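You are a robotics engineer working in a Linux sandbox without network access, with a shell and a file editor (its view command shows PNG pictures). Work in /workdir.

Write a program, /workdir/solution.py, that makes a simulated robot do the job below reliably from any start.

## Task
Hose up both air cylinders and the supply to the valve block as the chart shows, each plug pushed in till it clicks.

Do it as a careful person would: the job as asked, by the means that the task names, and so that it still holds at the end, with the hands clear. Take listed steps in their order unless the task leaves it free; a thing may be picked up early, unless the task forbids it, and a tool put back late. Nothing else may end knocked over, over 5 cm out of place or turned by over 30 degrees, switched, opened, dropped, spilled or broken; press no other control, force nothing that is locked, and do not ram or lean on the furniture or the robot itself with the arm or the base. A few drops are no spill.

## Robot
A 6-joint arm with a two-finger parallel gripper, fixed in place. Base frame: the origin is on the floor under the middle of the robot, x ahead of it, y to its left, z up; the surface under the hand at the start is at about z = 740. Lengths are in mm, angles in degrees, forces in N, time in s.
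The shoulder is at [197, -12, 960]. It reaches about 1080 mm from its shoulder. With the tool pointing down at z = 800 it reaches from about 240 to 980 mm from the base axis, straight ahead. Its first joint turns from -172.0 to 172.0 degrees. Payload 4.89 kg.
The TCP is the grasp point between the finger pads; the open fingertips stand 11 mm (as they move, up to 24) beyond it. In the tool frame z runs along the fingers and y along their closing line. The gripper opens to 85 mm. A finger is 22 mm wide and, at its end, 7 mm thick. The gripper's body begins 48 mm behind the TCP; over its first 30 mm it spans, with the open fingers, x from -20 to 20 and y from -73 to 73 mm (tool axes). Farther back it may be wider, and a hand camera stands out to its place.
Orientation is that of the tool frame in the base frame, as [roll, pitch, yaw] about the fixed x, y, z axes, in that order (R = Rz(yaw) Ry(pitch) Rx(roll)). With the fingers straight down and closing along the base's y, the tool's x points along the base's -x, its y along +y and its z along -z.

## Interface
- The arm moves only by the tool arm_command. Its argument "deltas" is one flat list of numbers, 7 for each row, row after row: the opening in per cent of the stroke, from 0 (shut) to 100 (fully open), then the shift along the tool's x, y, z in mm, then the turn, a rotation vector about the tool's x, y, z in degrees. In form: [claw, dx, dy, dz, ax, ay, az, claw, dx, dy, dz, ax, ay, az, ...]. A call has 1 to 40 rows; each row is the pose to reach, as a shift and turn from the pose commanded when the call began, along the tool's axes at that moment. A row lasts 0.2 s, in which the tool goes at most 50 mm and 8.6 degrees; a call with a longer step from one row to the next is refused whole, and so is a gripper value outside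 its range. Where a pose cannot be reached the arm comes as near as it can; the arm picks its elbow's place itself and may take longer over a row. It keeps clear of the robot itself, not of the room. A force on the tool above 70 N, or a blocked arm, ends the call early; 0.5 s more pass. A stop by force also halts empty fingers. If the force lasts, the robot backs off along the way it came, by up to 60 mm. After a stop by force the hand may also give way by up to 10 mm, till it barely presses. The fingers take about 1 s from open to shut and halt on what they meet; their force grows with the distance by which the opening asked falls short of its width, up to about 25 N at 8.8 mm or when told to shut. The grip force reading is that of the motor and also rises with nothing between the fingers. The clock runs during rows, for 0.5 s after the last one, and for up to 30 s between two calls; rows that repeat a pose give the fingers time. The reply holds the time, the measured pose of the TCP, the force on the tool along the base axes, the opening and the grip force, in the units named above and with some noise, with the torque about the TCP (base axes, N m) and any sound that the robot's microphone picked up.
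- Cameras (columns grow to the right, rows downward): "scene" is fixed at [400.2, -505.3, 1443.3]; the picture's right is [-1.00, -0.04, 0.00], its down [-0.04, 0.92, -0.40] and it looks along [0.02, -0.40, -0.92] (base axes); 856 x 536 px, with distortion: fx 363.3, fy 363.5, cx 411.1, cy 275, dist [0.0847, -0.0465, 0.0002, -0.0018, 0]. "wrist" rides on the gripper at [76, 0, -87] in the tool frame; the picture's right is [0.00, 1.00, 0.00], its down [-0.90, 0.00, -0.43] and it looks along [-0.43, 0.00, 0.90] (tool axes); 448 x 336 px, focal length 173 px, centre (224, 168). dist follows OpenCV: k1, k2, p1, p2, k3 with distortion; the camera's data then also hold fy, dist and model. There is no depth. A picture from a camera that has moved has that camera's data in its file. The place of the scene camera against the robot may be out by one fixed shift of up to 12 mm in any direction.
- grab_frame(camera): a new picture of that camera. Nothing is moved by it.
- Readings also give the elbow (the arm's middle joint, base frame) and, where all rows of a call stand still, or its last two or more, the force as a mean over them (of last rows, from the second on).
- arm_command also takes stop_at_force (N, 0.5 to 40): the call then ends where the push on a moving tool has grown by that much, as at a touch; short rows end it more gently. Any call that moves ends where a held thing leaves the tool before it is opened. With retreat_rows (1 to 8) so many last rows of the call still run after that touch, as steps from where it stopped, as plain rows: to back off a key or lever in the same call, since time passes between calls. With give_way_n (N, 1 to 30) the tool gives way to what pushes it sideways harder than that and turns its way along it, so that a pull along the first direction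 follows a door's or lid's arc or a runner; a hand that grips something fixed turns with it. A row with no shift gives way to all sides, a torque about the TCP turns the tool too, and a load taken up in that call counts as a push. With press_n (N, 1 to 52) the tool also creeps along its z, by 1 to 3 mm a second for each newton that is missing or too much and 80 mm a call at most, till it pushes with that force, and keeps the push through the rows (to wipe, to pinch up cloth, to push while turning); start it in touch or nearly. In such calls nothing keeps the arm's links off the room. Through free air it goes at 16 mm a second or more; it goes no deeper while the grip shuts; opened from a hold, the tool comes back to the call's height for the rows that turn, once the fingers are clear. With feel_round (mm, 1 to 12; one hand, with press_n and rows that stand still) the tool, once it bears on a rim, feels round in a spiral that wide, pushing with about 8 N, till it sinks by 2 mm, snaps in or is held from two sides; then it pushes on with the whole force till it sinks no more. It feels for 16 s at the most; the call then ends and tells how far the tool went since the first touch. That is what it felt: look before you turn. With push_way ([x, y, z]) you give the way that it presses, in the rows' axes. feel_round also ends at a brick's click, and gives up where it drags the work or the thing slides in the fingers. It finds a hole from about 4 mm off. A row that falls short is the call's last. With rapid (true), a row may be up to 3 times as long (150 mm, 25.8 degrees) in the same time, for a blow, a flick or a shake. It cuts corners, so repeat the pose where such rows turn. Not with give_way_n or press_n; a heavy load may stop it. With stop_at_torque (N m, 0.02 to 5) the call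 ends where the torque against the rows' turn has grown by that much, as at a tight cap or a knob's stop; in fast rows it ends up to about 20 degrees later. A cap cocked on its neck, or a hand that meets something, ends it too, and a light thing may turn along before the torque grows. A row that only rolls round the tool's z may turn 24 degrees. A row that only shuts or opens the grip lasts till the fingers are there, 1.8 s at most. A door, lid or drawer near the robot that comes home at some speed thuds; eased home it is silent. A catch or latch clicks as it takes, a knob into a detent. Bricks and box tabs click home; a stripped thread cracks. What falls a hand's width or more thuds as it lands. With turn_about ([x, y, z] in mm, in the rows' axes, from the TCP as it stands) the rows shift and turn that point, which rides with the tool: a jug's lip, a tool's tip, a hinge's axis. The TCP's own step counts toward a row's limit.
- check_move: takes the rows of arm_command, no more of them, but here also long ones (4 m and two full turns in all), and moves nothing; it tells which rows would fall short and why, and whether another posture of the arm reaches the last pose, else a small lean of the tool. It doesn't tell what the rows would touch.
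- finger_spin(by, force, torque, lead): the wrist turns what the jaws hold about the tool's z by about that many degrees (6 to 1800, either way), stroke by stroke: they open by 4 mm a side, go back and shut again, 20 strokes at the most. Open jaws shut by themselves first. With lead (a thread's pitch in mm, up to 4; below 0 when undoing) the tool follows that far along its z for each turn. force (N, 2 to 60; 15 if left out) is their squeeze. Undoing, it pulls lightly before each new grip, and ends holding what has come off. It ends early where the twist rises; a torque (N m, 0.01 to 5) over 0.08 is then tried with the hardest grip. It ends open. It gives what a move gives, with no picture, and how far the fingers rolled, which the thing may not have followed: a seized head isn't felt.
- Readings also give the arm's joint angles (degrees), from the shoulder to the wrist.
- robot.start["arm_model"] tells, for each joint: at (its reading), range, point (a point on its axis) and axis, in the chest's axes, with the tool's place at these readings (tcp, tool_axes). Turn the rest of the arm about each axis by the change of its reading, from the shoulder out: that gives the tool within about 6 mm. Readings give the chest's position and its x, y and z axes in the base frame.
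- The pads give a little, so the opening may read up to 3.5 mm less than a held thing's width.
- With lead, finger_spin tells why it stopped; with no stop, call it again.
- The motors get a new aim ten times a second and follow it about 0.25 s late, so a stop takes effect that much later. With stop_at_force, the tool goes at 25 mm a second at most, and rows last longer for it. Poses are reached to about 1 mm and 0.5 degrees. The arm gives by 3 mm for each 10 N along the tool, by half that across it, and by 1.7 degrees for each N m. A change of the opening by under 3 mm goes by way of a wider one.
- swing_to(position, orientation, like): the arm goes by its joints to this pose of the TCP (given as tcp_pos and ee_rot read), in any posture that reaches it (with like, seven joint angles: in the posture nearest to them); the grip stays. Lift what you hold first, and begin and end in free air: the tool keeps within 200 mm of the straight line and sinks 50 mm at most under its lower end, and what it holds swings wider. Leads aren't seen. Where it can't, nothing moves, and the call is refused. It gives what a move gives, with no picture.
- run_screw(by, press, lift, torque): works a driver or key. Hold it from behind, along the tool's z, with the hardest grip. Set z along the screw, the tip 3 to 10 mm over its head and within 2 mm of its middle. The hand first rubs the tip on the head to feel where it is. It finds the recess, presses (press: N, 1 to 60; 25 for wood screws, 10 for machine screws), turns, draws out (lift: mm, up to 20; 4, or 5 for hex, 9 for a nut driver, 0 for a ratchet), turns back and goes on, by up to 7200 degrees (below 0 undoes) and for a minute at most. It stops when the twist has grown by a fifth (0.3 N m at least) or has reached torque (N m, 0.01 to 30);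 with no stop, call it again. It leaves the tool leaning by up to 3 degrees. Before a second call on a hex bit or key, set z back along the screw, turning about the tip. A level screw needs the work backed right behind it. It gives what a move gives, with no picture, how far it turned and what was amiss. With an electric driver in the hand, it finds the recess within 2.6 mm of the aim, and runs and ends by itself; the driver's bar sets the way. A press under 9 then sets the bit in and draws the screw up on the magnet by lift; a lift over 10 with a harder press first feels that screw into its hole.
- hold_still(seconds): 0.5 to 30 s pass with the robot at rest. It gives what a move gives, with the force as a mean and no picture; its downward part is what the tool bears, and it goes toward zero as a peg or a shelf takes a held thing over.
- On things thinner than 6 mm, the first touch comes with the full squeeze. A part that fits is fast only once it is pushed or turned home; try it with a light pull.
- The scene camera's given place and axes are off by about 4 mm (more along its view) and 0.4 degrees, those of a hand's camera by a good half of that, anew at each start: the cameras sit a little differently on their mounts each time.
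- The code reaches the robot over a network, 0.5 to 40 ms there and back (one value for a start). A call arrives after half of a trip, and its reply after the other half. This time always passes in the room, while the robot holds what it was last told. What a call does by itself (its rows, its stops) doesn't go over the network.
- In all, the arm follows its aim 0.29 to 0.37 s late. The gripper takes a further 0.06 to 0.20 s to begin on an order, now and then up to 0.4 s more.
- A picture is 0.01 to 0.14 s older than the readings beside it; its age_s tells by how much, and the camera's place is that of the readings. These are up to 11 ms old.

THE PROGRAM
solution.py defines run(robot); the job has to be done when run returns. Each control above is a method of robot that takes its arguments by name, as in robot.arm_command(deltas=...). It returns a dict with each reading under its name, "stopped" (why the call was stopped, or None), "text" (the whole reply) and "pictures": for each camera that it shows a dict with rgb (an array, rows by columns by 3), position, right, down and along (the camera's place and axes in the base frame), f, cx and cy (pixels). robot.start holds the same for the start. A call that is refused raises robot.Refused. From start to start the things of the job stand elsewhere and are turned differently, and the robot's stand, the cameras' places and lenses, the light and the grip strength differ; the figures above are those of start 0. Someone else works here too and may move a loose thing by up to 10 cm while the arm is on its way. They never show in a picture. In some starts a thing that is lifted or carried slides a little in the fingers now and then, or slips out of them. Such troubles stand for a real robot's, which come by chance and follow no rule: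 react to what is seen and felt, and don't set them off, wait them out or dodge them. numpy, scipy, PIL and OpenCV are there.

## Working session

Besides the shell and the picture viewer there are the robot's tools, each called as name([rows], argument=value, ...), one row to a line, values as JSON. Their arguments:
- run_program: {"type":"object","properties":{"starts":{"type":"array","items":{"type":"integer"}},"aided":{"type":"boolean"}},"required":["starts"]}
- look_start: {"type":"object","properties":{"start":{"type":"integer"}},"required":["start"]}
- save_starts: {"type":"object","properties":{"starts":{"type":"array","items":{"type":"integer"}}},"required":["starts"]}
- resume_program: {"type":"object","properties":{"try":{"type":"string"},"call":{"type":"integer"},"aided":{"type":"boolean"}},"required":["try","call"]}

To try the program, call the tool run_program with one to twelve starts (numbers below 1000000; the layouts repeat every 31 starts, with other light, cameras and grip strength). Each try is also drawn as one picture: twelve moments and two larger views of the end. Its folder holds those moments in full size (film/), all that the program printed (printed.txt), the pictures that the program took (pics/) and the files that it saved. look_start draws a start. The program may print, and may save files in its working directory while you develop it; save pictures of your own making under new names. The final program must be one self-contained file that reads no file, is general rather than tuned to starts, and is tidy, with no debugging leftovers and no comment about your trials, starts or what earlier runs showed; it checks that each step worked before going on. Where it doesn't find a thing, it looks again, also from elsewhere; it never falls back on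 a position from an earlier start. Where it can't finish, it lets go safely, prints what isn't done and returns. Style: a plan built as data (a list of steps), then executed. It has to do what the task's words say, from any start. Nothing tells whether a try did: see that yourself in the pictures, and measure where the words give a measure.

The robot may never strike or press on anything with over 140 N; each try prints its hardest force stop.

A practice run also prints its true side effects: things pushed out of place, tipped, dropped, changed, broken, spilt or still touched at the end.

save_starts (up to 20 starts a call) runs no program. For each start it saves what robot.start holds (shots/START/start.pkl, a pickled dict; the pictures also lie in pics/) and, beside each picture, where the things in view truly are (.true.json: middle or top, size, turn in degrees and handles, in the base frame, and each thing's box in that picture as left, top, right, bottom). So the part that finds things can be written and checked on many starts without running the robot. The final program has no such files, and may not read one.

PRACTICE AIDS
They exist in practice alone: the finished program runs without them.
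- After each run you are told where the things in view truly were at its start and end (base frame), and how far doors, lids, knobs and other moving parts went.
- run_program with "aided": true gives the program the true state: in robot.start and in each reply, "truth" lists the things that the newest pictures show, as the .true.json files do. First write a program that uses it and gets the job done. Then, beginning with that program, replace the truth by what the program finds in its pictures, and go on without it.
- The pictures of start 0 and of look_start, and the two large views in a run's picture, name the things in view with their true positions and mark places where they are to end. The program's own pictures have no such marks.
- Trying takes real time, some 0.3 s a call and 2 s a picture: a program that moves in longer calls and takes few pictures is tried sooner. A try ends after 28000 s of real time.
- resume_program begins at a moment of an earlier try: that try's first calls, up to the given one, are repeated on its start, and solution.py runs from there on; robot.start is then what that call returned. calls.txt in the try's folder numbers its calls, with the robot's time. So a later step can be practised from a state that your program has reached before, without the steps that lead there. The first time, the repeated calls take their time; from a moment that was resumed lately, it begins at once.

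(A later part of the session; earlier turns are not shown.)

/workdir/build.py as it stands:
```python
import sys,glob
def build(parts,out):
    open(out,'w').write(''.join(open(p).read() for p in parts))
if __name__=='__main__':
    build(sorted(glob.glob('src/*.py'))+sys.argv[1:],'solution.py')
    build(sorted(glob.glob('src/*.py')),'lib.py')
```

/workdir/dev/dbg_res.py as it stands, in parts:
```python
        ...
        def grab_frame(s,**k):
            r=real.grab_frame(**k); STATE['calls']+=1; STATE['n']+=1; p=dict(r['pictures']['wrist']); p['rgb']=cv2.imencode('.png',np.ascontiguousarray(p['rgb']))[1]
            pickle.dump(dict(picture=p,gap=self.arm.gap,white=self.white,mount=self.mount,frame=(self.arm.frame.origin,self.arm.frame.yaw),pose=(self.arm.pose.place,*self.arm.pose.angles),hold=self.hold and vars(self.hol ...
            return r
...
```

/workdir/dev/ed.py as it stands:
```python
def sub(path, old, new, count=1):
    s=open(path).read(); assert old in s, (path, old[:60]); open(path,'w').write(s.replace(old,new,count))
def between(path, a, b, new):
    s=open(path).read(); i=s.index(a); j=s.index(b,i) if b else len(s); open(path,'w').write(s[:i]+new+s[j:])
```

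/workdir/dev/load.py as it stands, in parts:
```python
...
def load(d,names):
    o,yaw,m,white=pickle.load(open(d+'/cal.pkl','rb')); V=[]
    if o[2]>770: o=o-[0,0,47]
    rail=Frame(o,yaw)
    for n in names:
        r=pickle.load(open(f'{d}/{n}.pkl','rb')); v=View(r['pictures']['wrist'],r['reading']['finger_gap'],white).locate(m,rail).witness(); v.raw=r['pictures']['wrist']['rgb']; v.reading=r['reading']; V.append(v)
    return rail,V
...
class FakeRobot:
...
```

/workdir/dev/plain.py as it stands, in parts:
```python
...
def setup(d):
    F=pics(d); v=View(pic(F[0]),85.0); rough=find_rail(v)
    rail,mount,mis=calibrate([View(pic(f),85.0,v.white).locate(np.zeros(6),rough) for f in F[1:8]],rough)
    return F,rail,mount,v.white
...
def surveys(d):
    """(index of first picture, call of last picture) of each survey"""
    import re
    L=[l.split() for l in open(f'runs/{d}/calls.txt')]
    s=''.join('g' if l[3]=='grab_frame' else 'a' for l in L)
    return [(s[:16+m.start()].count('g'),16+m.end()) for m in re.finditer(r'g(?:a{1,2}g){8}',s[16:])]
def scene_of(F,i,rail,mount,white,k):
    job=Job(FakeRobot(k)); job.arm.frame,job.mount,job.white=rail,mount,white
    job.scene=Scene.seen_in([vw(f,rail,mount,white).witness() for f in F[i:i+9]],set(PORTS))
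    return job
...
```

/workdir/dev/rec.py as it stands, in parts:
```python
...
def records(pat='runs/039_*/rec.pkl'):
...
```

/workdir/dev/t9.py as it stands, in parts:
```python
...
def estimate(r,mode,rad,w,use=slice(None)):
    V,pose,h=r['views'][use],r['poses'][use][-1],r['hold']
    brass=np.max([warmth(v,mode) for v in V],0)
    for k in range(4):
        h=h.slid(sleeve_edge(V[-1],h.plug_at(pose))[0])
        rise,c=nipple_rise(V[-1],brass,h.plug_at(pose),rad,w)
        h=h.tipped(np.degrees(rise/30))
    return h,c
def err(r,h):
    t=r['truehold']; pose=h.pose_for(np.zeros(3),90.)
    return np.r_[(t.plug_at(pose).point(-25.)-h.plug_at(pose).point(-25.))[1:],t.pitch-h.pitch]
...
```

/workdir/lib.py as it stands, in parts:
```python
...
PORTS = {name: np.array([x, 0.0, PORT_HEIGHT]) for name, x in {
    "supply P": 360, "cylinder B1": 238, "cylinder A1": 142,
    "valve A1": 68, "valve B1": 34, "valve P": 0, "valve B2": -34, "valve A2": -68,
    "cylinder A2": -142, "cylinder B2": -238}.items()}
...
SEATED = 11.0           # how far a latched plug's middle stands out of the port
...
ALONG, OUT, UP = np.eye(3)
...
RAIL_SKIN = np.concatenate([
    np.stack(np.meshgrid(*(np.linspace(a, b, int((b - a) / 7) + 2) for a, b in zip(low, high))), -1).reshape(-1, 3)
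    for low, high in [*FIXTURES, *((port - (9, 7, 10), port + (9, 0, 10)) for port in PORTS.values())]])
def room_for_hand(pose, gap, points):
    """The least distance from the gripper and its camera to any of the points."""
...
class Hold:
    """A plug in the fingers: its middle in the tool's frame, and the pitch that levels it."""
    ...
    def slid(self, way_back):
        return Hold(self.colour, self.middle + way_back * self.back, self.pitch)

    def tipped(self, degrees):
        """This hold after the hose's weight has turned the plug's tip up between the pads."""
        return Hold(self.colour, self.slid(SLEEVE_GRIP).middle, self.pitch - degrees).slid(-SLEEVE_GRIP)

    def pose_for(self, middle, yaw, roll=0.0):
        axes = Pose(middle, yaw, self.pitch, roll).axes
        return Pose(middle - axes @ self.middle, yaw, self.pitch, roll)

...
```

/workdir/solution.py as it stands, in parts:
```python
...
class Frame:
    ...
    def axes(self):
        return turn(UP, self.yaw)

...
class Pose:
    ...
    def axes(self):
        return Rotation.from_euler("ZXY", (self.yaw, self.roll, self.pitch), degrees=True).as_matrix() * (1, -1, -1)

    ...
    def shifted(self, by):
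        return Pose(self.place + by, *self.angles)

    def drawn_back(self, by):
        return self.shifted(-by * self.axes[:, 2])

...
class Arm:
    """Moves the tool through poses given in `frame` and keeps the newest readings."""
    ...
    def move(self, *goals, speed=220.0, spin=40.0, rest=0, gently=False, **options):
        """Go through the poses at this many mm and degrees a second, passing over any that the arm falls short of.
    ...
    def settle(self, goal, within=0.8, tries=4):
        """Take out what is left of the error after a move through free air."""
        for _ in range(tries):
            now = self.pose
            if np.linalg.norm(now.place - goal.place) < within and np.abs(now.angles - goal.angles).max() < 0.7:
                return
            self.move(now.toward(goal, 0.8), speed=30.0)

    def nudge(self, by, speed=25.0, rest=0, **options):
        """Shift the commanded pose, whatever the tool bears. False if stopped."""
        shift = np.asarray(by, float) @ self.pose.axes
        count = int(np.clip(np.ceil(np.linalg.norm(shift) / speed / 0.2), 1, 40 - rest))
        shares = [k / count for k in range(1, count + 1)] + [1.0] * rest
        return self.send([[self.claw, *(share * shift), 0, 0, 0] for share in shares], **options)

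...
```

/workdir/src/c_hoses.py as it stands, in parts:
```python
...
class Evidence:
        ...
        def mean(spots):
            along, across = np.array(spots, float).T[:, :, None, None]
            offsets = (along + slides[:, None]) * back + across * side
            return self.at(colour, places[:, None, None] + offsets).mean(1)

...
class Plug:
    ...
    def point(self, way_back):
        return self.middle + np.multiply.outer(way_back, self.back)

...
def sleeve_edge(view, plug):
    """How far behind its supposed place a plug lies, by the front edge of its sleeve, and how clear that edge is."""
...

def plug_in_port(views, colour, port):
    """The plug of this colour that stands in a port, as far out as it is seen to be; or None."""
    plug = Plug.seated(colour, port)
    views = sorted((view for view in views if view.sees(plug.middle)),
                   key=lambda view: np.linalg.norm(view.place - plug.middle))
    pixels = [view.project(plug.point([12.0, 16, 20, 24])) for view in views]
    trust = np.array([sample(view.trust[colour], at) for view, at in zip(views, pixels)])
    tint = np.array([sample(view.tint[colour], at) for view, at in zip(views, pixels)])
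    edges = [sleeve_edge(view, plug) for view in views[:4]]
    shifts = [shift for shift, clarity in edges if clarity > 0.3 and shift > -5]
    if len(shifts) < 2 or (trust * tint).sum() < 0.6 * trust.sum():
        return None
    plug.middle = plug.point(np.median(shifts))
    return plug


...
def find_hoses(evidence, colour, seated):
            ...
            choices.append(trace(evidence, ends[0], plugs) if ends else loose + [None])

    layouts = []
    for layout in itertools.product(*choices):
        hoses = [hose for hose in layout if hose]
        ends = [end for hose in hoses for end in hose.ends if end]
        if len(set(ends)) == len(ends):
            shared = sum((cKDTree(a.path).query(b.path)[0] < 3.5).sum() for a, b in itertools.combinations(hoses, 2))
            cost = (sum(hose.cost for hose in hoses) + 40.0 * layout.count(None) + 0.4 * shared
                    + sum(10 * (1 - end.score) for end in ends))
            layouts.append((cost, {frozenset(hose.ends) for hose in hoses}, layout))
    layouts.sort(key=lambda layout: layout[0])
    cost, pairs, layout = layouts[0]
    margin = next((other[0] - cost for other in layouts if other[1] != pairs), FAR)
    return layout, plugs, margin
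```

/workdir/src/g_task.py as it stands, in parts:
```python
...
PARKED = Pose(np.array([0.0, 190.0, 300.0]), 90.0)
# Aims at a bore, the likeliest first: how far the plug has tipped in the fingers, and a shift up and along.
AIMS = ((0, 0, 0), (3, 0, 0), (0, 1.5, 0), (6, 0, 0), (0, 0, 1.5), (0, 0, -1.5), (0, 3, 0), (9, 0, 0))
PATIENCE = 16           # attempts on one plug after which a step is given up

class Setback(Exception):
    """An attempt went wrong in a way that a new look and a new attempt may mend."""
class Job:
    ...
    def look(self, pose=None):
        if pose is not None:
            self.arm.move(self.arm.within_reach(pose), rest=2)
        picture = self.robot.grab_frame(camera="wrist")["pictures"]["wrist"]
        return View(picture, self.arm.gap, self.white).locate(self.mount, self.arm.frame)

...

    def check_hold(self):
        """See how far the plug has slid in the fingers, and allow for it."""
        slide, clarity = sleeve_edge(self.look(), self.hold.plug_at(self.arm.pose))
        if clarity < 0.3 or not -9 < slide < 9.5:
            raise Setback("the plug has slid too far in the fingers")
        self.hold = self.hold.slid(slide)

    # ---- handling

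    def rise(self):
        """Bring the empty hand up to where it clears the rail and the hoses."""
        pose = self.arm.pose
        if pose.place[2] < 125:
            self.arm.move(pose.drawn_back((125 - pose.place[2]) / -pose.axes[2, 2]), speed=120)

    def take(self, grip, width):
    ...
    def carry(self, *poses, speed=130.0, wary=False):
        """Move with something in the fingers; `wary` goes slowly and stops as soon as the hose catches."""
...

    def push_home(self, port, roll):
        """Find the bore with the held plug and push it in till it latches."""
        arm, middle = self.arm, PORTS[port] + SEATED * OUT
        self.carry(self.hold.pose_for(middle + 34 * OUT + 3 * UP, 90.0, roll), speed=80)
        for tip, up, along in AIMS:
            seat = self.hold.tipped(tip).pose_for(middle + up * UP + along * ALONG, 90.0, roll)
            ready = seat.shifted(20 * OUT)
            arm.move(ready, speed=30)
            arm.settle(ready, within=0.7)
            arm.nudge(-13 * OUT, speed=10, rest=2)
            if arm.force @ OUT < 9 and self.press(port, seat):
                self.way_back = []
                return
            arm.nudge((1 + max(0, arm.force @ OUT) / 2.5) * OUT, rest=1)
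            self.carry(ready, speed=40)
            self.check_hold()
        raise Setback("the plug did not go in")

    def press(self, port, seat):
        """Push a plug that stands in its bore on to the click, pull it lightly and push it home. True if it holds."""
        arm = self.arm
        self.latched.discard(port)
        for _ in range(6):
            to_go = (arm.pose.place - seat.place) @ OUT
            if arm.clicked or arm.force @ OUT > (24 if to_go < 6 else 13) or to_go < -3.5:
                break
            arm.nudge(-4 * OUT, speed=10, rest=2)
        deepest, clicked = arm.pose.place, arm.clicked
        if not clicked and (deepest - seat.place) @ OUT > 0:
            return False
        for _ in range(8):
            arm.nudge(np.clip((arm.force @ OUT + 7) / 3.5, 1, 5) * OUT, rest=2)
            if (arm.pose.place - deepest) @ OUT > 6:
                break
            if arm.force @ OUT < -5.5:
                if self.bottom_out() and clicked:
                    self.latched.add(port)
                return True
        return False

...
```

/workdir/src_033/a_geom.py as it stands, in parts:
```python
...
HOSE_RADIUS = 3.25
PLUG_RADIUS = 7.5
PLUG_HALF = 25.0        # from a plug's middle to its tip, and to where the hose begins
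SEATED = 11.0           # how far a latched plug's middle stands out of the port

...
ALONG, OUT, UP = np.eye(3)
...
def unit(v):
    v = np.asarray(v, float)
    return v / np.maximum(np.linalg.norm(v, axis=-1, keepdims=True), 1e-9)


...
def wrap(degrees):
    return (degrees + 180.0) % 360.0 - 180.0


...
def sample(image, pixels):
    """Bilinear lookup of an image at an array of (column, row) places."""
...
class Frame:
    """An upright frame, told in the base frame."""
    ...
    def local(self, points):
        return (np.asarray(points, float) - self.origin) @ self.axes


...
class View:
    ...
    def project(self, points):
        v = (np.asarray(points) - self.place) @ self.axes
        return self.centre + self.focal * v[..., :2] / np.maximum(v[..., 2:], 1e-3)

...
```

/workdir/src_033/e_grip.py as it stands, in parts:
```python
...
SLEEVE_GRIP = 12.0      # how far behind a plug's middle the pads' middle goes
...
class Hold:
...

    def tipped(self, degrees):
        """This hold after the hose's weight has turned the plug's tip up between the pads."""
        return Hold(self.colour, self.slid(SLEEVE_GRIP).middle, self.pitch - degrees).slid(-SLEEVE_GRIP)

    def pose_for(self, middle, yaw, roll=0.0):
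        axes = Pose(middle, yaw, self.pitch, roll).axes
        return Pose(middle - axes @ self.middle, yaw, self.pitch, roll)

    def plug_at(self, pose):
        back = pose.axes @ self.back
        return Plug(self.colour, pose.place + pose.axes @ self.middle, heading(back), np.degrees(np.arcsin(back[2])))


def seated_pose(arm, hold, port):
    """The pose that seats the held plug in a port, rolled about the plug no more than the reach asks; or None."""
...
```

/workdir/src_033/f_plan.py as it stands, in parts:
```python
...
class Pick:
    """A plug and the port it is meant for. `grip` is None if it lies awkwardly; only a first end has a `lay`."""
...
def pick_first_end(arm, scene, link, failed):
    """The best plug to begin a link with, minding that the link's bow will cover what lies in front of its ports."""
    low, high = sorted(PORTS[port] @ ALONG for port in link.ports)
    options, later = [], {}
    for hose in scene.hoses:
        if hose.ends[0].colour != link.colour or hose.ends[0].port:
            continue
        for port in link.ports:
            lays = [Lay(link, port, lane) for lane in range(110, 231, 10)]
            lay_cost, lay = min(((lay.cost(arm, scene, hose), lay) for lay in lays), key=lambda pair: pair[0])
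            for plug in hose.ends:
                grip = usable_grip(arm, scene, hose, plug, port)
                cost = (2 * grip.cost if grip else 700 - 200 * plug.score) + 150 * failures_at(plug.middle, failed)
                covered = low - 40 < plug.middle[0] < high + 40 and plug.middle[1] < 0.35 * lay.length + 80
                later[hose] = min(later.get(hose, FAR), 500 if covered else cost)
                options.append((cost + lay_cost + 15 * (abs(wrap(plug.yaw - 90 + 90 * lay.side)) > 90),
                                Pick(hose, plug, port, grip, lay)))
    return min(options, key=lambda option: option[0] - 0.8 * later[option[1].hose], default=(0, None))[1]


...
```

```bash
cd /workdir && export PYTHONPATH=$PYTHONPATH:/workdir/dev:/workdir && cat > dev/t12.py <<'E'
import sys; sys.argv=['','runs/040_*/rec.pkl']
from t9 import *
C=[]
for i,r in enumerate(R):
    h,c=estimate(r,'clip',3.5,10,slice(0,3)); e=err(r,h); e0=err(r,r['hold']); t=r['truehold']; C.append(c)
    if abs(e[1])>1.2 or r['hold'].pitch>15 or c<0.6 or r['poses'][0].roll<-5:
        print(i,r['name'],h.colour[0],'p%.0f r%.0f'%(r['hold'].pitch,r['poses'][0].roll),'true tip %.1f'%(r['hold'].pitch-t.pitch),'sink %.1f'%(t.slid(12).middle[2]-r['hold'].slid(12).middle[2]),'err',e,'before',e0,'c %.2f'%c)
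print(np.percentile(C,(0,2,10,50)).round(2).tolist())
for p in (0,-10,-15,-20,-25,-30,-35,-45):
    h=Hold('blue',np.array([-12,0,17.2]),0.).tipped(-p)
    print(p,[round(float(room_for_hand(h.pose_for(PORTS[k]+SEATED*OUT,90.),26.,RAIL_SKIN)),1) for k in ('valve P','cylinder A1','supply P')],[round(float(room_for_hand(h.pose_for(PORTS[k]+SEATED*OUT,90.),15.,RAIL_SKIN)),1) for k in ('valve P','cylinder A1','supply P')])
E
python3 dev/t12.py
```

```text
0 217 b p21 r-1 true tip 0.9 sink -0.1 err [-0.9 -0.   0.5] before [-0.6  0.9 -0.9] c 0.79
1 217 b p21 r0 true tip 8.0 sink -0.5 err [-1.2  0.4  0.6] before [-0.   5.8 -8. ] c 0.70
2 217 b p21 r-0 true tip 19.1 sink -0.3 err [1.2 0.2 3.4] before [  1.3  12.7 -19.1] c 0.00
13 217 b p-0 r-0 true tip 5.0 sink -0.9 err [ 0.8  1.8 -1.2] before [-0.   4.2 -5. ] c 0.66
14 217 b p-0 r0 true tip 9.1 sink -1.1 err [ 0.4  1.3 -0. ] before [ 0.1  7.  -9.1] c 0.74
15 217 b p-0 r0 true tip 2.0 sink -0.6 err [ 1.1  1.3 -1. ] before [ 1.1  1.9 -2. ] c 0.73
31 217 y p-0 r0 true tip 0.3 sink -0.1 err [-1.5 -1.3  2.1] before [-1.3  0.3 -0.3] c 0.77
32 217 r p-0 r-28 true tip 0.0 sink -0.5 err [ 0.   0.5 -0. ] before [-0.5  0.5 -0. ] c 0.63
33 217 r p0 r-28 true tip 3.0 sink -0.0 err [-0.9 -0.3  0.3] before [-0.3  1.9 -3. ] c 0.69
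35 217 r p0 r0 true tip 6.5 sink -0.3 err [-0.4 -2.   3.5] before [-0.4  4.5 -6.5] c 0.68
53 226 b p-0 r-0 true tip 0.0 sink -0.8 err [ 0.6  1.5 -1. ] before [ 0.3  0.9 -0. ] c 0.79
58 226 y p-0 r-0 true tip 0.9 sink 0.3 err [-1.4 -1.3  1.5] before [-1.1  0.3 -0.9] c 0.79
70 226 r p-0 r-10 true tip 3.8 sink 0.6 err [-1.2  0.3 -1.4] before [-0.6  1.9 -3.8] c 0.66
71 226 r p-0 r-10 true tip 0.2 sink 0.6 err [-1.4 -0.5 -0.2] before [-1.7 -0.5 -0.2] c 0.68
83 236 b p-0 r0 true tip 2.0 sink -0.4 err [ 0.7  1.4 -1.5] before [ 0.2  1.7 -2. ] c 0.78
108 236 r p28 r-10 true tip 1.0 sink 0.3 err [-1.5 -1.   1.4] before [-0.5  0.6 -1. ] c 0.76
109 236 r p0 r-28 true tip 0.8 sink 0.6 err [-1.1 -0.1 -0.8] before [-1.4 -0.1 -0.8] c 0.62
114 242 b p-0 r0 true tip -3.0 sink -1.1 err [1.1 1.  0.1] before [ 0.6 -0.8  3. ] c 0.58
115 242 b p-0 r-0 true tip 5.0 sink -2.0 err [1.1 1.9 0.3] before [ 0.9  5.2 -5. ] c 0.63
116 242 b p-0 r-0 true tip 13.6 sink -2.5 err [1.3 2.5 0.8] before [  1.5  11.1 -13.6] c 0.77
119 242 b p0 r0 true tip 10.7 sink -0.7 err [ 1.5  1.3 -0.2] before [  1.1   7.6 -10.7] c 0.78
120 242 b p0 r-0 true tip 56.0 sink 5.3 err [-0.6 -3.8 -9.7] before [  7.1  25.4 -56. ] c 0.06
136 242 y p-0 r-0 true tip 12.1 sink -0.9 err [ 0.6  1.3 -0.1] before [  0.6   8.7 -12.1] c 0.77
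138 242 r p10 r-10 true tip 9.8 sink -0.4 err [ 0.   0.8 -0.8] before [ 1.9  6.5 -9.8] c 0.73
139 242 r p-0 r-20 true tip -0.0 sink -0.2 err [-0.5  0.2  0. ] before [-0.   0.2  0. ] c 0.57
142 242 r p10 r0 true tip 19.0 sink -1.7 err [ 2.  -3.5 10.6] before [  2.5  13.7 -19. ] c 0.13
[0.0, 0.52, 0.66, 0.76]
0 [12.0, 12.0, 12.0] [12.0, 12.0, 12.0]
-10 [8.8, 9.9, 8.8] [8.8, 9.9, 8.8]
-15 [3.1, 7.8, 3.1] [3.1, 8.6, 3.1]
-20 [-2.1, 6.6, -2.1] [-2.1, 6.9, -2.1]
-25 [-5.5, 1.9, -5.5] [-5.5, 1.9, -5.5]
-30 [-9.0, -2.9, -9.0] [-9.0, -2.9, -9.0]
-35 [-12.6, -7.5, -12.6] [-12.6, -7.5, -12.6]
-45 [-20.0, -15.7, -20.0] [-20.0, -15.7, -20.0]
```

```bash
cd /workdir && export PYTHONPATH=$PYTHONPATH:/workdir/dev:/workdir && python3 - <<'E'
from ed import *
sub('src/a_geom.py','''PLUG_RADIUS = 7.5
''','''PLUG_RADIUS = 7.5
NIPPLE_RADIUS = 3.5
''')
sub('src/c_hoses.py','''def plug_in_port(''','''def nipple_end(views, plug):
    """How far above its supposed place the end of a held plug appears in the last view, and how clear it is.
    In one view or another a port's brass nut stands behind it, while the plug keeps its place in all."""
    view, brass = views[-1], np.max([view.brass for view in views], 0)
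    rises = np.arange(-8, 20, 0.25)
    side = unit(np.cross(view.place - plug.middle, plug.back))
    line = plug.point(-PLUG_HALF) + np.outer(NIPPLE_RADIUS + rises, np.cross(plug.back, side))
    shade = np.mean([sample(brass, view.project(line + way * side)) for way in (-1, 0, 1)], 0)
    total = np.r_[0, np.cumsum(shade)]
    at = np.arange(10, len(rises) - 10)
    clarity = (total[at + 10] - 2 * total[at] + total[at - 10]) / 10 - total[at] / at
    return rises[at[clarity.argmax()]], clarity.max()


def plug_in_port(''')
sub('src/c_hoses.py','40.0 * layout.count(None)','30.0 * layout.count(None)')
sub('src/e_grip.py','''    def tipped(self, degrees):''','''    def sunk(self, depth, eye):
        """This hold with the plug further along the line of sight from `eye`, a place in the tool's frame."""
        return Hold(self.colour, self.middle + depth * unit((self.middle - eye) * (1, 0, 1)), self.pitch)

    def tipped(self, degrees):''')
sub('src/e_grip.py',"after the hose's weight has turned the plug's tip up between the pads","with the plug's tip turned up between the pads")
sub('src/f_plan.py','''    """The best plug to begin a link with, minding that the link's bow will cover what lies in front of its ports."""''',
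'''    """The best plug to begin a link with, minding that the link's bow will cover what lies in front of its ports,
    and that a hose which hangs over the table's edge may fall if another is drawn from under it."""''')
sub('src/f_plan.py','''                options.append((cost + lay_cost + 15 * (abs(wrap(plug.yaw - 90 + 90 * lay.side)) > 90),
                                Pick(hose, plug, port, grip, lay)))''','''                cost += lay_cost + 15 * (abs(wrap(plug.yaw - 90 + 90 * lay.side)) > 90) - 600 * hose.overhangs
                options.append((cost, Pick(hose, plug, port, grip, lay)))''')
g='src/g_task.py'
between(g,'# Aims at a bore','PATIENCE','''AIMS = ((0, 0), (0, 0), (-1.5, 0), (1.5, 0), (0, 1.5), (0, -1.5))       # at a bore: shifts up and along
''')
between(g,'    def check_hold','    # ---- handling','''    def check_hold(self, view):
        """See how far the plug has slid in the fingers, and allow for it."""
        slide, clarity = sleeve_edge(view, self.hold.plug_at(self.arm.pose))
        if clarity < 0.3 or not -9 < slide < 9.5:
            raise Setback("the plug has slid too far in the fingers")
        self.hold = self.hold.slid(slide)

    def measure_hold(self, lookout, touch):
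        """See against the port how the plug has slid and tipped in the fingers. No picture tells whether it has
        also sunk toward the fingertips; `touch`, the pose in which its tip last met the port's face, does."""
        views = [self.look(lookout.drawn_back(way)) for way in (15, 10, 5, 0)]
        pose = self.arm.pose
        for _ in range(4):
            self.check_hold(views[-1])
            rise, clarity = nipple_end(views, self.hold.plug_at(pose))
            if clarity > 0.35:
                self.hold = self.hold.tipped(np.degrees(rise / 30))
            if touch:
                short = self.hold.plug_at(touch).point(-PLUG_HALF) @ OUT
                self.hold = self.hold.sunk(np.clip(short, 0, 5), pose.local(views[-1].place))

''')
between(g,'    def push_home','    def press(','''    def seat_in(self, port):
        seat = seated_pose(self.arm, self.hold, port)
        if seat is None:
            raise Setback("the plug sits too crookedly in the fingers")
        return seat

    def push_home(self, port):
        """Find the bore with the held plug and push it in till it latches."""
        arm, touch = self.arm, None
        self.check_hold(self.look())
        lookout = self.seat_in(port).shifted(24 * OUT)
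        self.carry(lookout.drawn_back(15).shifted(10 * OUT), speed=80)
        for up, along in AIMS:
            self.carry(lookout.drawn_back(15), speed=40)
            self.measure_hold(lookout, touch)
            seat = self.seat_in(port).shifted(up * UP + along * ALONG)
            ready = seat.shifted(20 * OUT)
            arm.move(ready, speed=30)
            arm.settle(ready, within=0.7)
            arm.nudge(-9 * OUT, speed=10, rest=2)
            if self.press(port, seat):
                self.way_back = []
                return
            touch = arm.pose if arm.force @ OUT > 9 else None
            arm.nudge((1 + max(0, arm.force @ OUT) / 2.5) * OUT, rest=1)
            self.carry(ready, speed=40)
        raise Setback("the plug did not go in")

''')
sub(g,'''        for _ in range(6):
            to_go''','''        for _ in range(7):
            to_go''')
sub(g,'''        self.check_hold()
        self.push_home(pick.port, roll)''','''        self.push_home(pick.port)''')
E
python3 build.py && awk 'length>120' solution.py; cat > dev/t13.py <<'E'
from rec import *
R=records('runs/040_*/rec.pkl')
class A: pass
def run_(r,touch=False):
    job=Job.__new__(Job); job.arm=A(); job.arm.pose=r['poses'][-1]; job.hold=r['hold']; it=iter(r['views']); job.look=lambda p=None: next(it)
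    t=r['truehold']; job.measure_hold(job.arm.pose, t.pose_for(np.array([0,25.,47]),90.) if touch else None); return job.hold
def err(r,h):
    t=r['truehold']; pose=h.pose_for(np.zeros(3),90.)
    return np.r_[(t.plug_at(pose).point(-25.)-h.plug_at(pose).point(-25.))[1:],t.pitch-h.pitch]
for touch in (False,True):
    E=[]
    for i,r in enumerate(R):
        try: e=err(r,run_(r,touch))
        except Setback as s: print(i,s); continue
        E.append(e)
        if abs(e[1])>1.6: print(i,'p%.0f tip %.0f'%(r['hold'].pitch,r['hold'].pitch-r['truehold'].pitch),e)
    E=np.array(E); print(touch,np.median(E,0),np.percentile(np.abs(E[:,1]),(50,80,95)),np.percentile(np.abs(E[:,2]),(50,80,95)))
# room and reach of tipped holds
rails=pickle.load(open('dev/rails.pkl','rb'))
seen=set()
for k in range(31):
    o=np.round(np.array(rails[k][:2] if not hasattr(rails[k],'origin') else rails[k].origin[:2])/25)*25
    if tuple(o) in seen: continue
    seen.add(tuple(o))
    arm=Arm(FakeRobot(k)); arm.frame=Frame(np.r_[o-[0,2.5],740.],0.)
    out=[]
    for port in PORTS:
        ok=[t for t in range(-4,26,2) if all(seated_pose(arm,Hold('red',np.array([-12.+s,0,17.2]),0.).tipped(t),port) for s in (-3,0,3))]
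        out.append('%d..%d%s'%(ok[0],ok[-1],'' if len(ok)==(ok[-1]-ok[0])//2+1 else '!') if ok else 'NONE')
    print(o,out[:6])
E
python3 dev/t13.py
```

```text
2 p21 tip 19 [  6.5  12.7 -19.1]
35 p0 tip 7 [-0.6 -2.   3.5]
53 p-0 tip 0 [ 0.8  1.8 -1.5]
58 p-0 tip 1 [-1.1 -1.6  1.9]
115 p-0 tip 5 [1.1 1.7 0.7]
116 p-0 tip 14 [1.7 2.6 0.8]
120 p0 tip 56 [  7.1  25.4 -56. ]
142 p10 tip 19 [1.7 2.5 0.6]
False [-0.5  0.   0. ] [0.5 0.8 1.6] [0.6 1.  2.1]
2 p21 tip 19 [  6.5  12.7 -19.1]
32 p-0 tip 0 [-0.   1.7 -0. ]
47 p-0 tip 1 [ 0.   1.8 -1. ]
53 p-0 tip 0 [ 0.8  1.8 -1.5]
62 p-0 tip 1 [-0.   2.2 -0.7]
115 p-0 tip 5 [1.1 1.7 0.7]
116 p-0 tip 14 [1.7 2.6 0.8]
120 p0 tip 56 [ 20.6  40.8 -56. ]
142 p10 tip 19 [1.7 2.5 0.6]
True [-0.   0.6  0.3] [0.6 1.1 1.7] [0.6 1.1 2.6]
[ 500. -575.] ['-4..6', '-4..10', '-4..20', '-4..12', '-4..12', '-4..12']
[ 500. -625.] ['-4..2', '-4..6', '-4..14', '-4..12', '-4..12', '-4..12']
[ 450. -575.] ['-4..6', '-4..16', '-4..20', '-4..12', '-4..12', '-4..12']
[ 550. -575.] ['-4..2', '-4..6', '-4..16', '-4..12', '-4..12', '-4..12']
[ 450. -525.] ['-4..8', '-4..20', '-4..20', '-4..12', '-4..12', '-4..12']
[ 500. -525.] ['-4..6', '-4..16', '-4..20', '-4..12', '-4..12', '-4..12']
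[ 400. -575.] ['-4..8', '-4..20', '-4..20', '-4..12', '-4..12', '-4..12']
[ 600. -525.] ['-4..0', '-4..6', '-4..16', '-4..12', '-4..12', '-4..12']
[ 400. -625.] ['-4..6', '-4..16', '-4..20', '-4..12', '-4..12', '-4..12']
[ 550. -525.] ['-4..6', '-4..10', '-4..20', '-4..12', '-4..12', '-4..12']
[ 400. -525.] ['-4..10', '-4..20', '-4..20', '-4..12', '-4..12', '-4..12']
[ 450. -675.] ['-4..2', '-4..6', '-4..12', '-4..12', '-4..12', '-4..12']
```

```bash
cd /workdir && export PYTHONPATH=$PYTHONPATH:/workdir/dev:/workdir && python3 - <<'E'
from ed import *
between('src/e_grip.py','    def tipped(','    def pose_for','''    def tipped(self, degrees, pivot=SLEEVE_GRIP):
        """This hold with the plug's tip turned up, about a point so far behind its middle."""
        return Hold(self.colour, self.slid(pivot).middle, self.pitch - degrees).slid(-pivot)

''')
g='src/g_task.py'
between(g,'    def seat_in','    def push_home','''    def seat_in(self, port):
        """The pose that seats the held plug. If the hand can't lean enough to level it, it goes in a little aslant."""
        for slant in (0, 2, -2, 4, 6):
            seat = seated_pose(self.arm, self.hold.tipped(-slant, pivot=-20.0), port)
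            if seat:
                return seat
        raise Setback("the plug sits too crookedly in the fingers")

''')
sub(g,'np.clip(short, 0, 5)','np.clip(short - 1, 0, 5)')
E
python3 build.py && awk 'length>120' solution.py; cat > dev/collect3.py <<'E'

np.set_printoptions(precision=1, suppress=True, linewidth=200)
RNG=np.random.default_rng(7); DONE=set(); OUTF=open('ins.txt','w',buffering=1); N={'n':0,'F':[]}
def true_hold(job):
    arm=job.arm; T=job.robot.grab_frame(camera='wrist')['truth']; T=T if isinstance(T,list) else T['things']
    t=min((t for t in T if 'plug' in t['name']),key=lambda t:np.linalg.norm(arm.frame.local(t['centre'])-arm.pose.place))
    return Hold(job.hold.colour,arm.pose.local(arm.frame.local(t['centre']))*(1,0,1),arm.pose.pitch-(t['tilt']-90))
_send=Arm.send
def send(self,rows,**o):
    r=_send(self,rows,**o); N['F'].append(np.abs(self.force)); return r
Arm.send=send
_pr=Job.press
def pr(self,port,seat):
    if not self.hold: return _pr(self,port,seat)
    N['F']=[]; h=self.hold; r=_pr(self,port,seat)
    print('    aim: hold',h.middle[::2],'p%.1f seat p%.1f r%.0f'%(h.pitch,seat.pitch,seat.roll),'->',r,port in self.latched,'maxF',np.max(N['F']+[np.abs(self.arm.force)],0),file=OUTF); return r
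Job.press=pr
_ph=Job.push_home
def ph(self,port):
    arm=self.arm; first=port not in DONE; DONE.add(port)
    self.check_hold(self.look()); over=self.seat_in(port)
    self.carry(over.shifted(34*OUT+3*UP),speed=80); true=true_hold(self)
    if first and true.pitch>self.hold.pitch-6:
        up=-over.axes[:,2]*(1,0,1); up=unit(up)
        at=over.shifted(PORTS[port]+(0,-3.5,0)+17*up-true.plug_at(over).point(-25.0))
        arm.move(at.shifted(15*OUT),speed=40); arm.move(at,speed=20,rest=1)
        arm.move(at.shifted(-(4+RNG.uniform(4,14))*up),speed=10,rest=2)
        arm.move(at,at.shifted(30*OUT),speed=30); true=true_hold(self)
    print(port,'believed',self.hold.middle[::2],'p%.1f'%self.hold.pitch,'true',true.middle[::2],'p%.1f'%true.pitch,file=OUTF)
    try: _ph(self,port)
    except Setback as e: print('    !',e,file=OUTF); raise
Job.push_home=ph
E
python3 build.py dev/collect3.py
```

```text
(no output)
```

run_program(starts=[201,230,242], aided=true)

```text
start 201: the program ran to its end; ended at 1552 s after 902 calls; force stops 0; side effects: none; picture: runs/041_start201/film.png
truly, at the start (base frame, mm): red air hose middle [700.0, -287.0, 743.0]; red hose plug middle [1014.0, -268.0, 747.0], turned 6.0 degrees; red hose plug middle [385.0, -306.0, 747.0], turned 5.0 degrees; yellow air hose middle [575.0, -458.0, 745.0]; yellow hose plug middle [805.0, -462.0, 747.0], turned 5.0 degrees; yellow hose plug middle [350.0, -420.0, 748.0], turned 164.0 degrees; yellow air hose middle [603.0, -356.0, 744.0]; yellow hose plug middle [833.0, -367.0, 747.0], turned 3.0 degrees; yellow hose plug middle [374.0, -344.0, 747.0], turned 0.0 degrees; blue air hose middle [860.0, -473.0, 744.0]; blue hose plug middle [1018.0, -446.0, 747.0], turned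 5.0 degrees; blue hose plug middle [702.0, -500.0, 747.0], turned 12.0 degrees; blue air hose middle [323.0, -464.0, 744.0]; blue hose plug middle [468.0, -397.0, 747.0], turned 25.0 degrees; blue hose plug middle [171.0, -513.0, 747.0], turned 11.0 degrees
truly, at the end (base frame, mm): red air hose middle [782.0, -379.0, 762.0]; red hose plug middle [600.0, -518.0, 787.0], turned 172.0 degrees; red hose plug middle [960.0, -518.0, 787.0], turned 180.0 degrees; yellow air hose middle [464.0, -405.0, 767.0]; yellow hose plug middle [362.0, -518.0, 787.0], turned 4.0 degrees; yellow hose plug middle [566.0, -518.0, 787.0], turned 177.0 degrees; yellow air hose middle [737.0, -405.0, 766.0]; yellow hose plug middle [838.0, -518.0, 787.0], turned -1.0 degrees; yellow hose plug middle [634.0, -518.0, 787.0], turned 162.0 degrees; blue air hose middle [707.0, -430.0, 779.0]; blue hose plug middle [742.0, -518.0, 787.0], turned -178.0 degrees; blue hose plug middle [668.0, -518.0, 787.0], turned 3.0 degrees; blue air hose middle [497.0, -430.0, 781.0]; blue hose plug middle [532.0, -518.0, 787.0], turned 179.0 degrees; blue hose plug middle [458.0, -518.0, 787.0], turned -180.0 degrees
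Setback with the blue hose from valve A1 to cylinder A1: something is in the fingers' way.
Setback with the yellow hose from valve B1 to cylinder B1: the plug sits too crookedly in the fingers.
Setback with the red hose from valve P to supply P: the plug sits too crookedly in the fingers.
All five hoses are plugged in at both ends.

start 230: the program ran to its end; ended at 1166 s after 701 calls; force stops 0; side effects: none; picture: runs/041_start230/film.png
truly, at the start (base frame, mm): red air hose middle [534.0, -479.0, 743.0]; red hose plug middle [838.0, -400.0, 747.0], turned 19.0 degrees; red hose plug middle [228.0, -556.0, 747.0], turned 19.0 degrees; yellow air hose middle [556.0, -429.0, 746.0]; yellow hose plug middle [766.0, -506.0, 748.0], turned 144.0 degrees; yellow hose plug middle [329.0, -416.0, 747.0], turned 4.0 degrees; yellow air hose middle [336.0, -437.0, 745.0]; yellow hose plug middle [566.0, -434.0, 747.0], turned 94.0 degrees; yellow hose plug middle [106.0, -431.0, 747.0], turned -93.0 degrees; blue air hose middle [622.0, -567.0, 744.0]; blue hose plug middle [781.0, -553.0, 747.0], turned 5.0 degrees; blue hose plug middle [462.0, -580.0, 747.0], turned 4.0 degrees; blue air hose middle [253.0, -486.0, 744.0]; blue hose plug middle [410.0, -458.0, 747.0], turned 7.0 degrees; blue hose plug middle [99.0, -529.0, 747.0], turned 25.0 degrees
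truly, at the end (base frame, mm): red air hose middle [582.0, -479.0, 761.0]; red hose plug middle [760.0, -618.0, 787.0], turned -2.0 degrees; red hose plug middle [400.0, -618.0, 787.0], turned -2.0 degrees; yellow air hose middle [264.0, -505.0, 766.0]; yellow hose plug middle [366.0, -618.0, 787.0], turned -173.0 degrees; yellow hose plug middle [162.0, -618.0, 787.0], turned 3.0 degrees; yellow air hose middle [536.0, -506.0, 769.0]; yellow hose plug middle [638.0, -618.0, 787.0], turned 0.0 degrees; yellow hose plug middle [434.0, -618.0, 787.0], turned 0.0 degrees; blue air hose middle [507.0, -530.0, 780.0]; blue hose plug middle [468.0, -618.0, 787.0], turned -179.0 degrees; blue hose plug middle [542.0, -618.0, 787.0], turned 179.0 degrees; blue air hose middle [297.0, -530.0, 779.0]; blue hose plug middle [332.0, -618.0, 787.0], turned -180.0 degrees; blue hose plug middle [258.0, -618.0, 787.0], turned 177.0 degrees
All five hoses are plugged in at both ends.

start 242: the program ran to its end; ended at 1357 s after 826 calls; force stops 0; side effects: none; picture: runs/041_start242/film.png
truly, at the start (base frame, mm): red air hose middle [411.0, -395.0, 744.0]; red hose plug middle [720.0, -380.0, 747.0], turned -20.0 degrees; red hose plug middle [101.0, -406.0, 747.0], turned -15.0 degrees; yellow air hose middle [662.0, -425.0, 744.0]; yellow hose plug middle [884.0, -366.0, 747.0], turned 17.0 degrees; yellow hose plug middle [439.0, -484.0, 747.0], turned 16.0 degrees; yellow air hose middle [397.0, -355.0, 748.0]; yellow hose plug middle [625.0, -373.0, 748.0], turned -104.0 degrees; yellow hose plug middle [169.0, -372.0, 748.0], turned 102.0 degrees; blue air hose middle [735.0, -481.0, 744.0]; blue hose plug middle [895.0, -482.0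, 747.0], turned 23.0 degrees; blue hose plug middle [575.0, -480.0, 747.0], turned -44.0 degrees; blue air hose middle [398.0, -376.0, 747.0]; blue hose plug middle [548.0, -431.0, 748.0], turned 155.0 degrees; blue hose plug middle [242.0, -344.0, 748.0], turned 53.0 degrees
truly, at the end (base frame, mm): red air hose middle [682.0, -378.0, 760.0]; red hose plug middle [500.0, -518.0, 786.0], turned -164.0 degrees; red hose plug middle [860.0, -518.0, 787.0], turned 180.0 degrees; yellow air hose middle [637.0, -405.0, 765.0]; yellow hose plug middle [738.0, -518.0, 787.0], turned -178.0 degrees; yellow hose plug middle [534.0, -518.0, 787.0], turned 174.0 degrees; yellow air hose middle [365.0, -404.0, 767.0]; yellow hose plug middle [466.0, -518.0, 787.0], turned -180.0 degrees; yellow hose plug middle [262.0, -518.0, 787.0], turned 180.0 degrees; blue air hose middle [397.0, -430.0, 779.0]; blue hose plug middle [432.0, -518.0, 787.0], turned -74.0 degrees; blue hose plug middle [358.0, -518.0, 787.0], turned -1.0 degrees; blue air hose middle [605.0, -430.0, 779.0]; blue hose plug middle [642.0, -518.0, 787.0], turned -179.0 degrees; blue hose plug middle [568.0, -518.0, 787.0], turned 179.0 degrees
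Setback with the blue hose from valve A2 to cylinder A2: it slipped out of the fingers.
Setback with the yellow hose from valve B1 to cylinder B1: it slipped out of the fingers.
All five hoses are plugged in at both ends.
```

```bash
cd /workdir && for d in runs/041_*; do echo == $d; cat $d/ins.txt; done
```

```text
== runs/041_start201
valve A1 believed [-10.9  16.7] p0.1 true [-11.3  13.7] p-12.1
    aim: hold [-11.6  14.3] p-12.3 seat p-12.3 r0 -> True True maxF [ 3.4 17.5  2.8]
cylinder A1 believed [-12.3  16.8] p-0.0 true [-11.5  11.4] p-17.6
    aim: hold [-12.7  13.1] p-18.6 seat p-16.6 r0 -> True True maxF [ 4.3 19.3  4.1]
cylinder A2 believed [-11.3  17.6] p-0.0 true [-11.1  13.8] p-15.6
    aim: hold [-11.3  14.6] p-15.3 seat p-15.3 r0 -> True True maxF [ 2.9 16.6  4.6]
valve A2 believed [-15.1  17. ] p0.3 true [-13.6  13.1] p-10.0
    aim: hold [-16.   14.9] p-10.2 seat p-10.2 r0 -> True True maxF [ 3.4 18.1  6.2]
cylinder B1 believed [-12.7  17.8] p-0.3 true [-12.1  14.7] p-7.8
    aim: hold [-13.2  15.8] p-9.8 seat p-9.8 r-20 -> True True maxF [ 5.6 20.3  2.3]
valve B1 believed [-10.2  17.4] p-0.0 true [-10.3  13.9] p-15.8
    ! the plug sits too crookedly in the fingers
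valve B1 believed [-11.1  16.6] p0.1 true [-12.4  16.8] p0.2
    aim: hold [-10.6  16.6] p0.1 seat p0.1 r0 -> True True maxF [ 3.2 16.4  4.3]
valve B2 believed [-11.6  17.7] p-0.5 true [-12.2  15.6] p-7.2
    aim: hold [-11.5  16.1] p-8.6 seat p-8.6 r0 -> True True maxF [ 2.6 18.   3.4]
cylinder B2 believed [-11.8  17.6] p0.1 true [-11.   12.9] p-16.3
    aim: hold [-12.4  14.4] p-16.1 seat p-16.1 r0 -> True True maxF [ 4.4 19.8  6.6]
supply P believed [-11.6  17.1] p0.1 true [-11.4  13.5] p-10.3
    ! the plug sits too crookedly in the fingers
supply P believed [-11.8  25.3] p19.9 true [-11.7  25.3] p18.7
    aim: hold [-12.3  25.4] p19.4 seat p19.4 r-28 -> True True maxF [ 8.  16.7  1.5]
valve P believed [-10.8  17.4] p-0.1 true [-10.8  14. ] p-11.5
    aim: hold [-11.5  15. ] p-12.0 seat p-12.0 r0 -> True True maxF [ 3.5 16.7  4.2]
== runs/041_start230
cylinder A2 believed [-10.4  17. ] p0.0 true [-10.8  14.7] p-10.9
    aim: hold [-10.4  15. ] p-10.0 seat p-10.0 r0 -> True True maxF [ 3.6 17.4  5.4]
valve A2 believed [-10.7  16.9] p5.8 true [-11.1  13.8] p-8.8
    aim: hold [-11.9  14.4] p-8.1 seat p-8.1 r0 -> True True maxF [ 4.5 20.3  5.2]
valve A1 believed [-13.8  17.9] p-0.4 true [-12.6  16.7] p-7.5
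    aim: hold [-14.3  15.9] p-10.4 seat p-10.4 r0 -> True True maxF [ 2.2 17.4  4.2]
cylinder A1 believed [-11.5  17.6] p0.3 true [-11.9  13.6] p-15.4
    aim: hold [-12.2  14.7] p-14.0 seat p-14.0 r0 -> True True maxF [ 3.3 19.1  7.5]
cylinder B2 believed [-9.3 16.6] p0.3 true [-11.1  15.4] p-7.4
    aim: hold [-10.2  15.2] p-6.4 seat p-6.4 r0 -> True True maxF [ 3.9 18.1  4.8]
valve B2 believed [-12.4  16.9] p-0.2 true [-13.2  15.5] p-6.6
    aim: hold [-13.1  15.6] p-6.4 seat p-6.4 r0 -> True True maxF [ 2.1 20.6  4. ]
cylinder B1 believed [-11.8  17.2] p0.2 true [-12.5  14.5] p-14.2
    aim: hold [-11.9  14.2] p-14.6 seat p-14.6 r0 -> True True maxF [ 4.4 16.2  6. ]
valve B1 believed [-11.4  16.9] p-0.0 true [-12.   16.2] p-2.4
    aim: hold [-11.7  16.6] p-1.4 seat p-1.4 r0 -> True True maxF [ 2.6 17.7  4.2]
supply P believed [-12.1  17. ] p-0.2 true [-11.6  14.5] p-13.4
    aim: hold [-12.1  14.5] p-12.6 seat p-10.6 r-20 -> True True maxF [ 6.8 19.2  3.6]
valve P believed [-10.9  17.1] p0.4 true [-11.4  13.6] p-13.7
    aim: hold [-12.1  14.2] p-13.9 seat p-13.9 r0 -> True True maxF [ 3.6 18.6  3.4]
== runs/041_start242
cylinder A1 believed [-13.1  16.9] p0.1 true [-12.5  12.9] p-11.2
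    aim: hold [-13.9  14.5] p-11.8 seat p-11.8 r0 -> True True maxF [ 5.1 18.7  4.4]
valve A1 believed [-12.6  17.9] p0.1 true [-12.1  13.5] p-16.6
    aim: hold [-12.8  14.6] p-16.6 seat p-16.6 r0 -> True True maxF [ 4.3 21.5  5.1]
valve A2 believed [-12.4  24.5] p9.7 true [-13.7  23.5] p-18.4
    aim: hold [-9.2 19.2] p-15.6 seat p-15.6 r0 -> False False maxF [0.4 0.5 0.2]
    ! it slipped out of the fingers
cylinder A2 believed [-13.5  17.6] p0.1 true [-11.4  13.1] p-12.1
    aim: hold [-13.8  15.1] p-12.3 seat p-12.3 r0 -> True True maxF [ 1.6 16.9  7.1]
valve A2 believed [-10.8  16. ] p-0.1 true [-12.   17.2] p-0.3
    aim: hold [-11.1  16.3] p1.3 seat p1.3 r0 -> True True maxF [ 3.4 17.3  5. ]
cylinder B2 believed [-10.4  16.8] p0.0 true [-11.8  15.2] p-9.5
    aim: hold [-10.2  15. ] p-9.1 seat p-9.1 r0 -> True True maxF [ 2.5 19.4  5.4]
valve B2 believed [-11.8  16.6] p-0.1 true [-13.1  13. ] p-15.7
    aim: hold [-12.6  13.4] p-16.8 seat p-14.8 r0 -> True True maxF [ 3.1 16.8  3.8]
cylinder B1 believed [-12.9  17. ] p-0.1 true [-12.6  14.7] p-8.2
    aim: hold [-12.5  15.2] p-9.2 seat p-9.2 r0 -> True True maxF [ 3.9 17.1  3.9]
valve B1 believed [-6.4 17.1] p0.1 true [-11.9  21.8] p-6.7
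    aim: hold [-6.6 16.2] p-4.2 seat p-4.2 r0 -> False False maxF [ 1.9 18.2  0.2]
    aim: hold [-9.6 19.8] p-6.6 seat p-6.6 r0 -> True True maxF [ 3.4 16.1  4.6]
supply P believed [-10.2  20.3] p10.0 true [-11.2  16.4] p-7.3
    aim: hold [-11.9  17.4] p-7.7 seat p-7.7 r-20 -> True True maxF [ 3.9 16.5  2.8]
valve P believed [-10.7  17.1] p-0.2 true [-10.9  12.5] p-16.6
    aim: hold [-11.4  13.6] p-17.9 seat p-11.9 r0 -> True True maxF [ 3.9 20.9  6.1]
```

```bash
cd /workdir && export PYTHONPATH=$PYTHONPATH:/workdir/dev:/workdir && python3 - <<'E'
from ed import *
sub('src/g_task.py','for slant in (0, 2, -2, 4, 6):','for slant in (0, 2, -2, 4):')
E
python3 build.py && cat > dev/t14.py <<'E'
from plain import *
from multiprocessing import Pool
def one(d):
    F,rail,mount,white=setup(d); S=surveys(d); out=[]
    for n in (range(6,9) if d[:3]=='040' else (0,1,2,4,6,8)):
        sc=scene_of(F,S[n][0],rail,mount,white,0).scene
        out.append('%d/%.0f'%(len(sc.hoses),min(sc.margins.values())))
    return d,out
if __name__=='__main__':
    with Pool(2) as p:
        for r in p.imap(one,['040_start242']+[d for d in sorted(os.listdir('runs')) if d[:3]=='033']): print(*r,flush=True)
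E
OMP_NUM_THREADS=1 timeout 560 python3 dev/t14.py; python3 -m pyflakes solution.py 2>&1 | head; awk 'length>120' solution.py; tail -22 solution.py | head -3; grep -c "truth\|pickle\|open(" solution.py
```

```text
040_start242 ['4/4', '4/1', '4/6']
033_start230 ['5/11', '5/9', '5/9', '5/10', '5/10', '5/10']
033_start231 ['5/11', '5/8', '5/9', '5/9', '5/10', '5/11']
033_start233 ['5/11', '5/9', '5/8', '5/9', '5/8', '5/11']
033_start234 ['5/11', '5/11', '5/11', '5/11', '5/8', '5/2']
033_start235 ['5/11', '5/11', '5/11', '5/10', '5/10', '5/9']
033_start236 ['5/10', '5/11', '5/10', '5/10', '5/10', '5/10']
033_start237 ['5/11', '5/10', '5/10', '5/9', '5/9', '5/11']
033_start238 ['5/11', '5/10', '5/10', '5/11', '5/11', '5/9']
033_start239 ['5/11', '5/10', '5/10', '5/10', '5/10', '5/9']
033_start241 ['5/11', '5/10', '5/9', '5/9', '5/10', '5/10']
033_start242 ['5/11', '5/9', '5/9', '5/10', '5/10', '4/10']
033_start248 ['5/4', '5/9', '5/10', '5/9', '5/10', '5/11']
python3.13: No module named pyflakes


# The hoses go from the innermost bows outward, so that none bars the way to a port.
0
```

```bash
cd /workdir && export PYTHONPATH=$PYTHONPATH:/workdir/dev:/workdir && cat > dev/t15.py <<'E'
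from plain import *
for d,n in (('033_start234',8),('033_start248',0)):
    F,rail,mount,white=setup(d); S=surveys(d); sc=scene_of(F,S[n][0],rail,mount,white,0).scene
    print(d,{k:round(float(v),1) for k,v in sc.margins.items()},[len(v) for v in sc.fitted.values()])
E
python3 dev/t15.py; sed -i 's/30.0 \* layout.count/60.0 * layout.count/' lib.py; python3 dev/t15.py; python3 build.py; cp solution.py solution_042.py; rm -rf src_042; cp -r src src_042
```

```text
033_start234 {'blue': 11.7, 'yellow': 2.1, 'red': 10.9} [2, 2, 0, 1, 0]
033_start248 {'blue': 3.5, 'yellow': 11.1, 'red': 11.3} [0, 0, 0, 0, 0]
033_start234 {'blue': 11.7, 'yellow': 2.1, 'red': 10.9} [2, 2, 0, 1, 0]
033_start248 {'blue': 3.5, 'yellow': 11.1, 'red': 11.3} [0, 0, 0, 0, 0]
```

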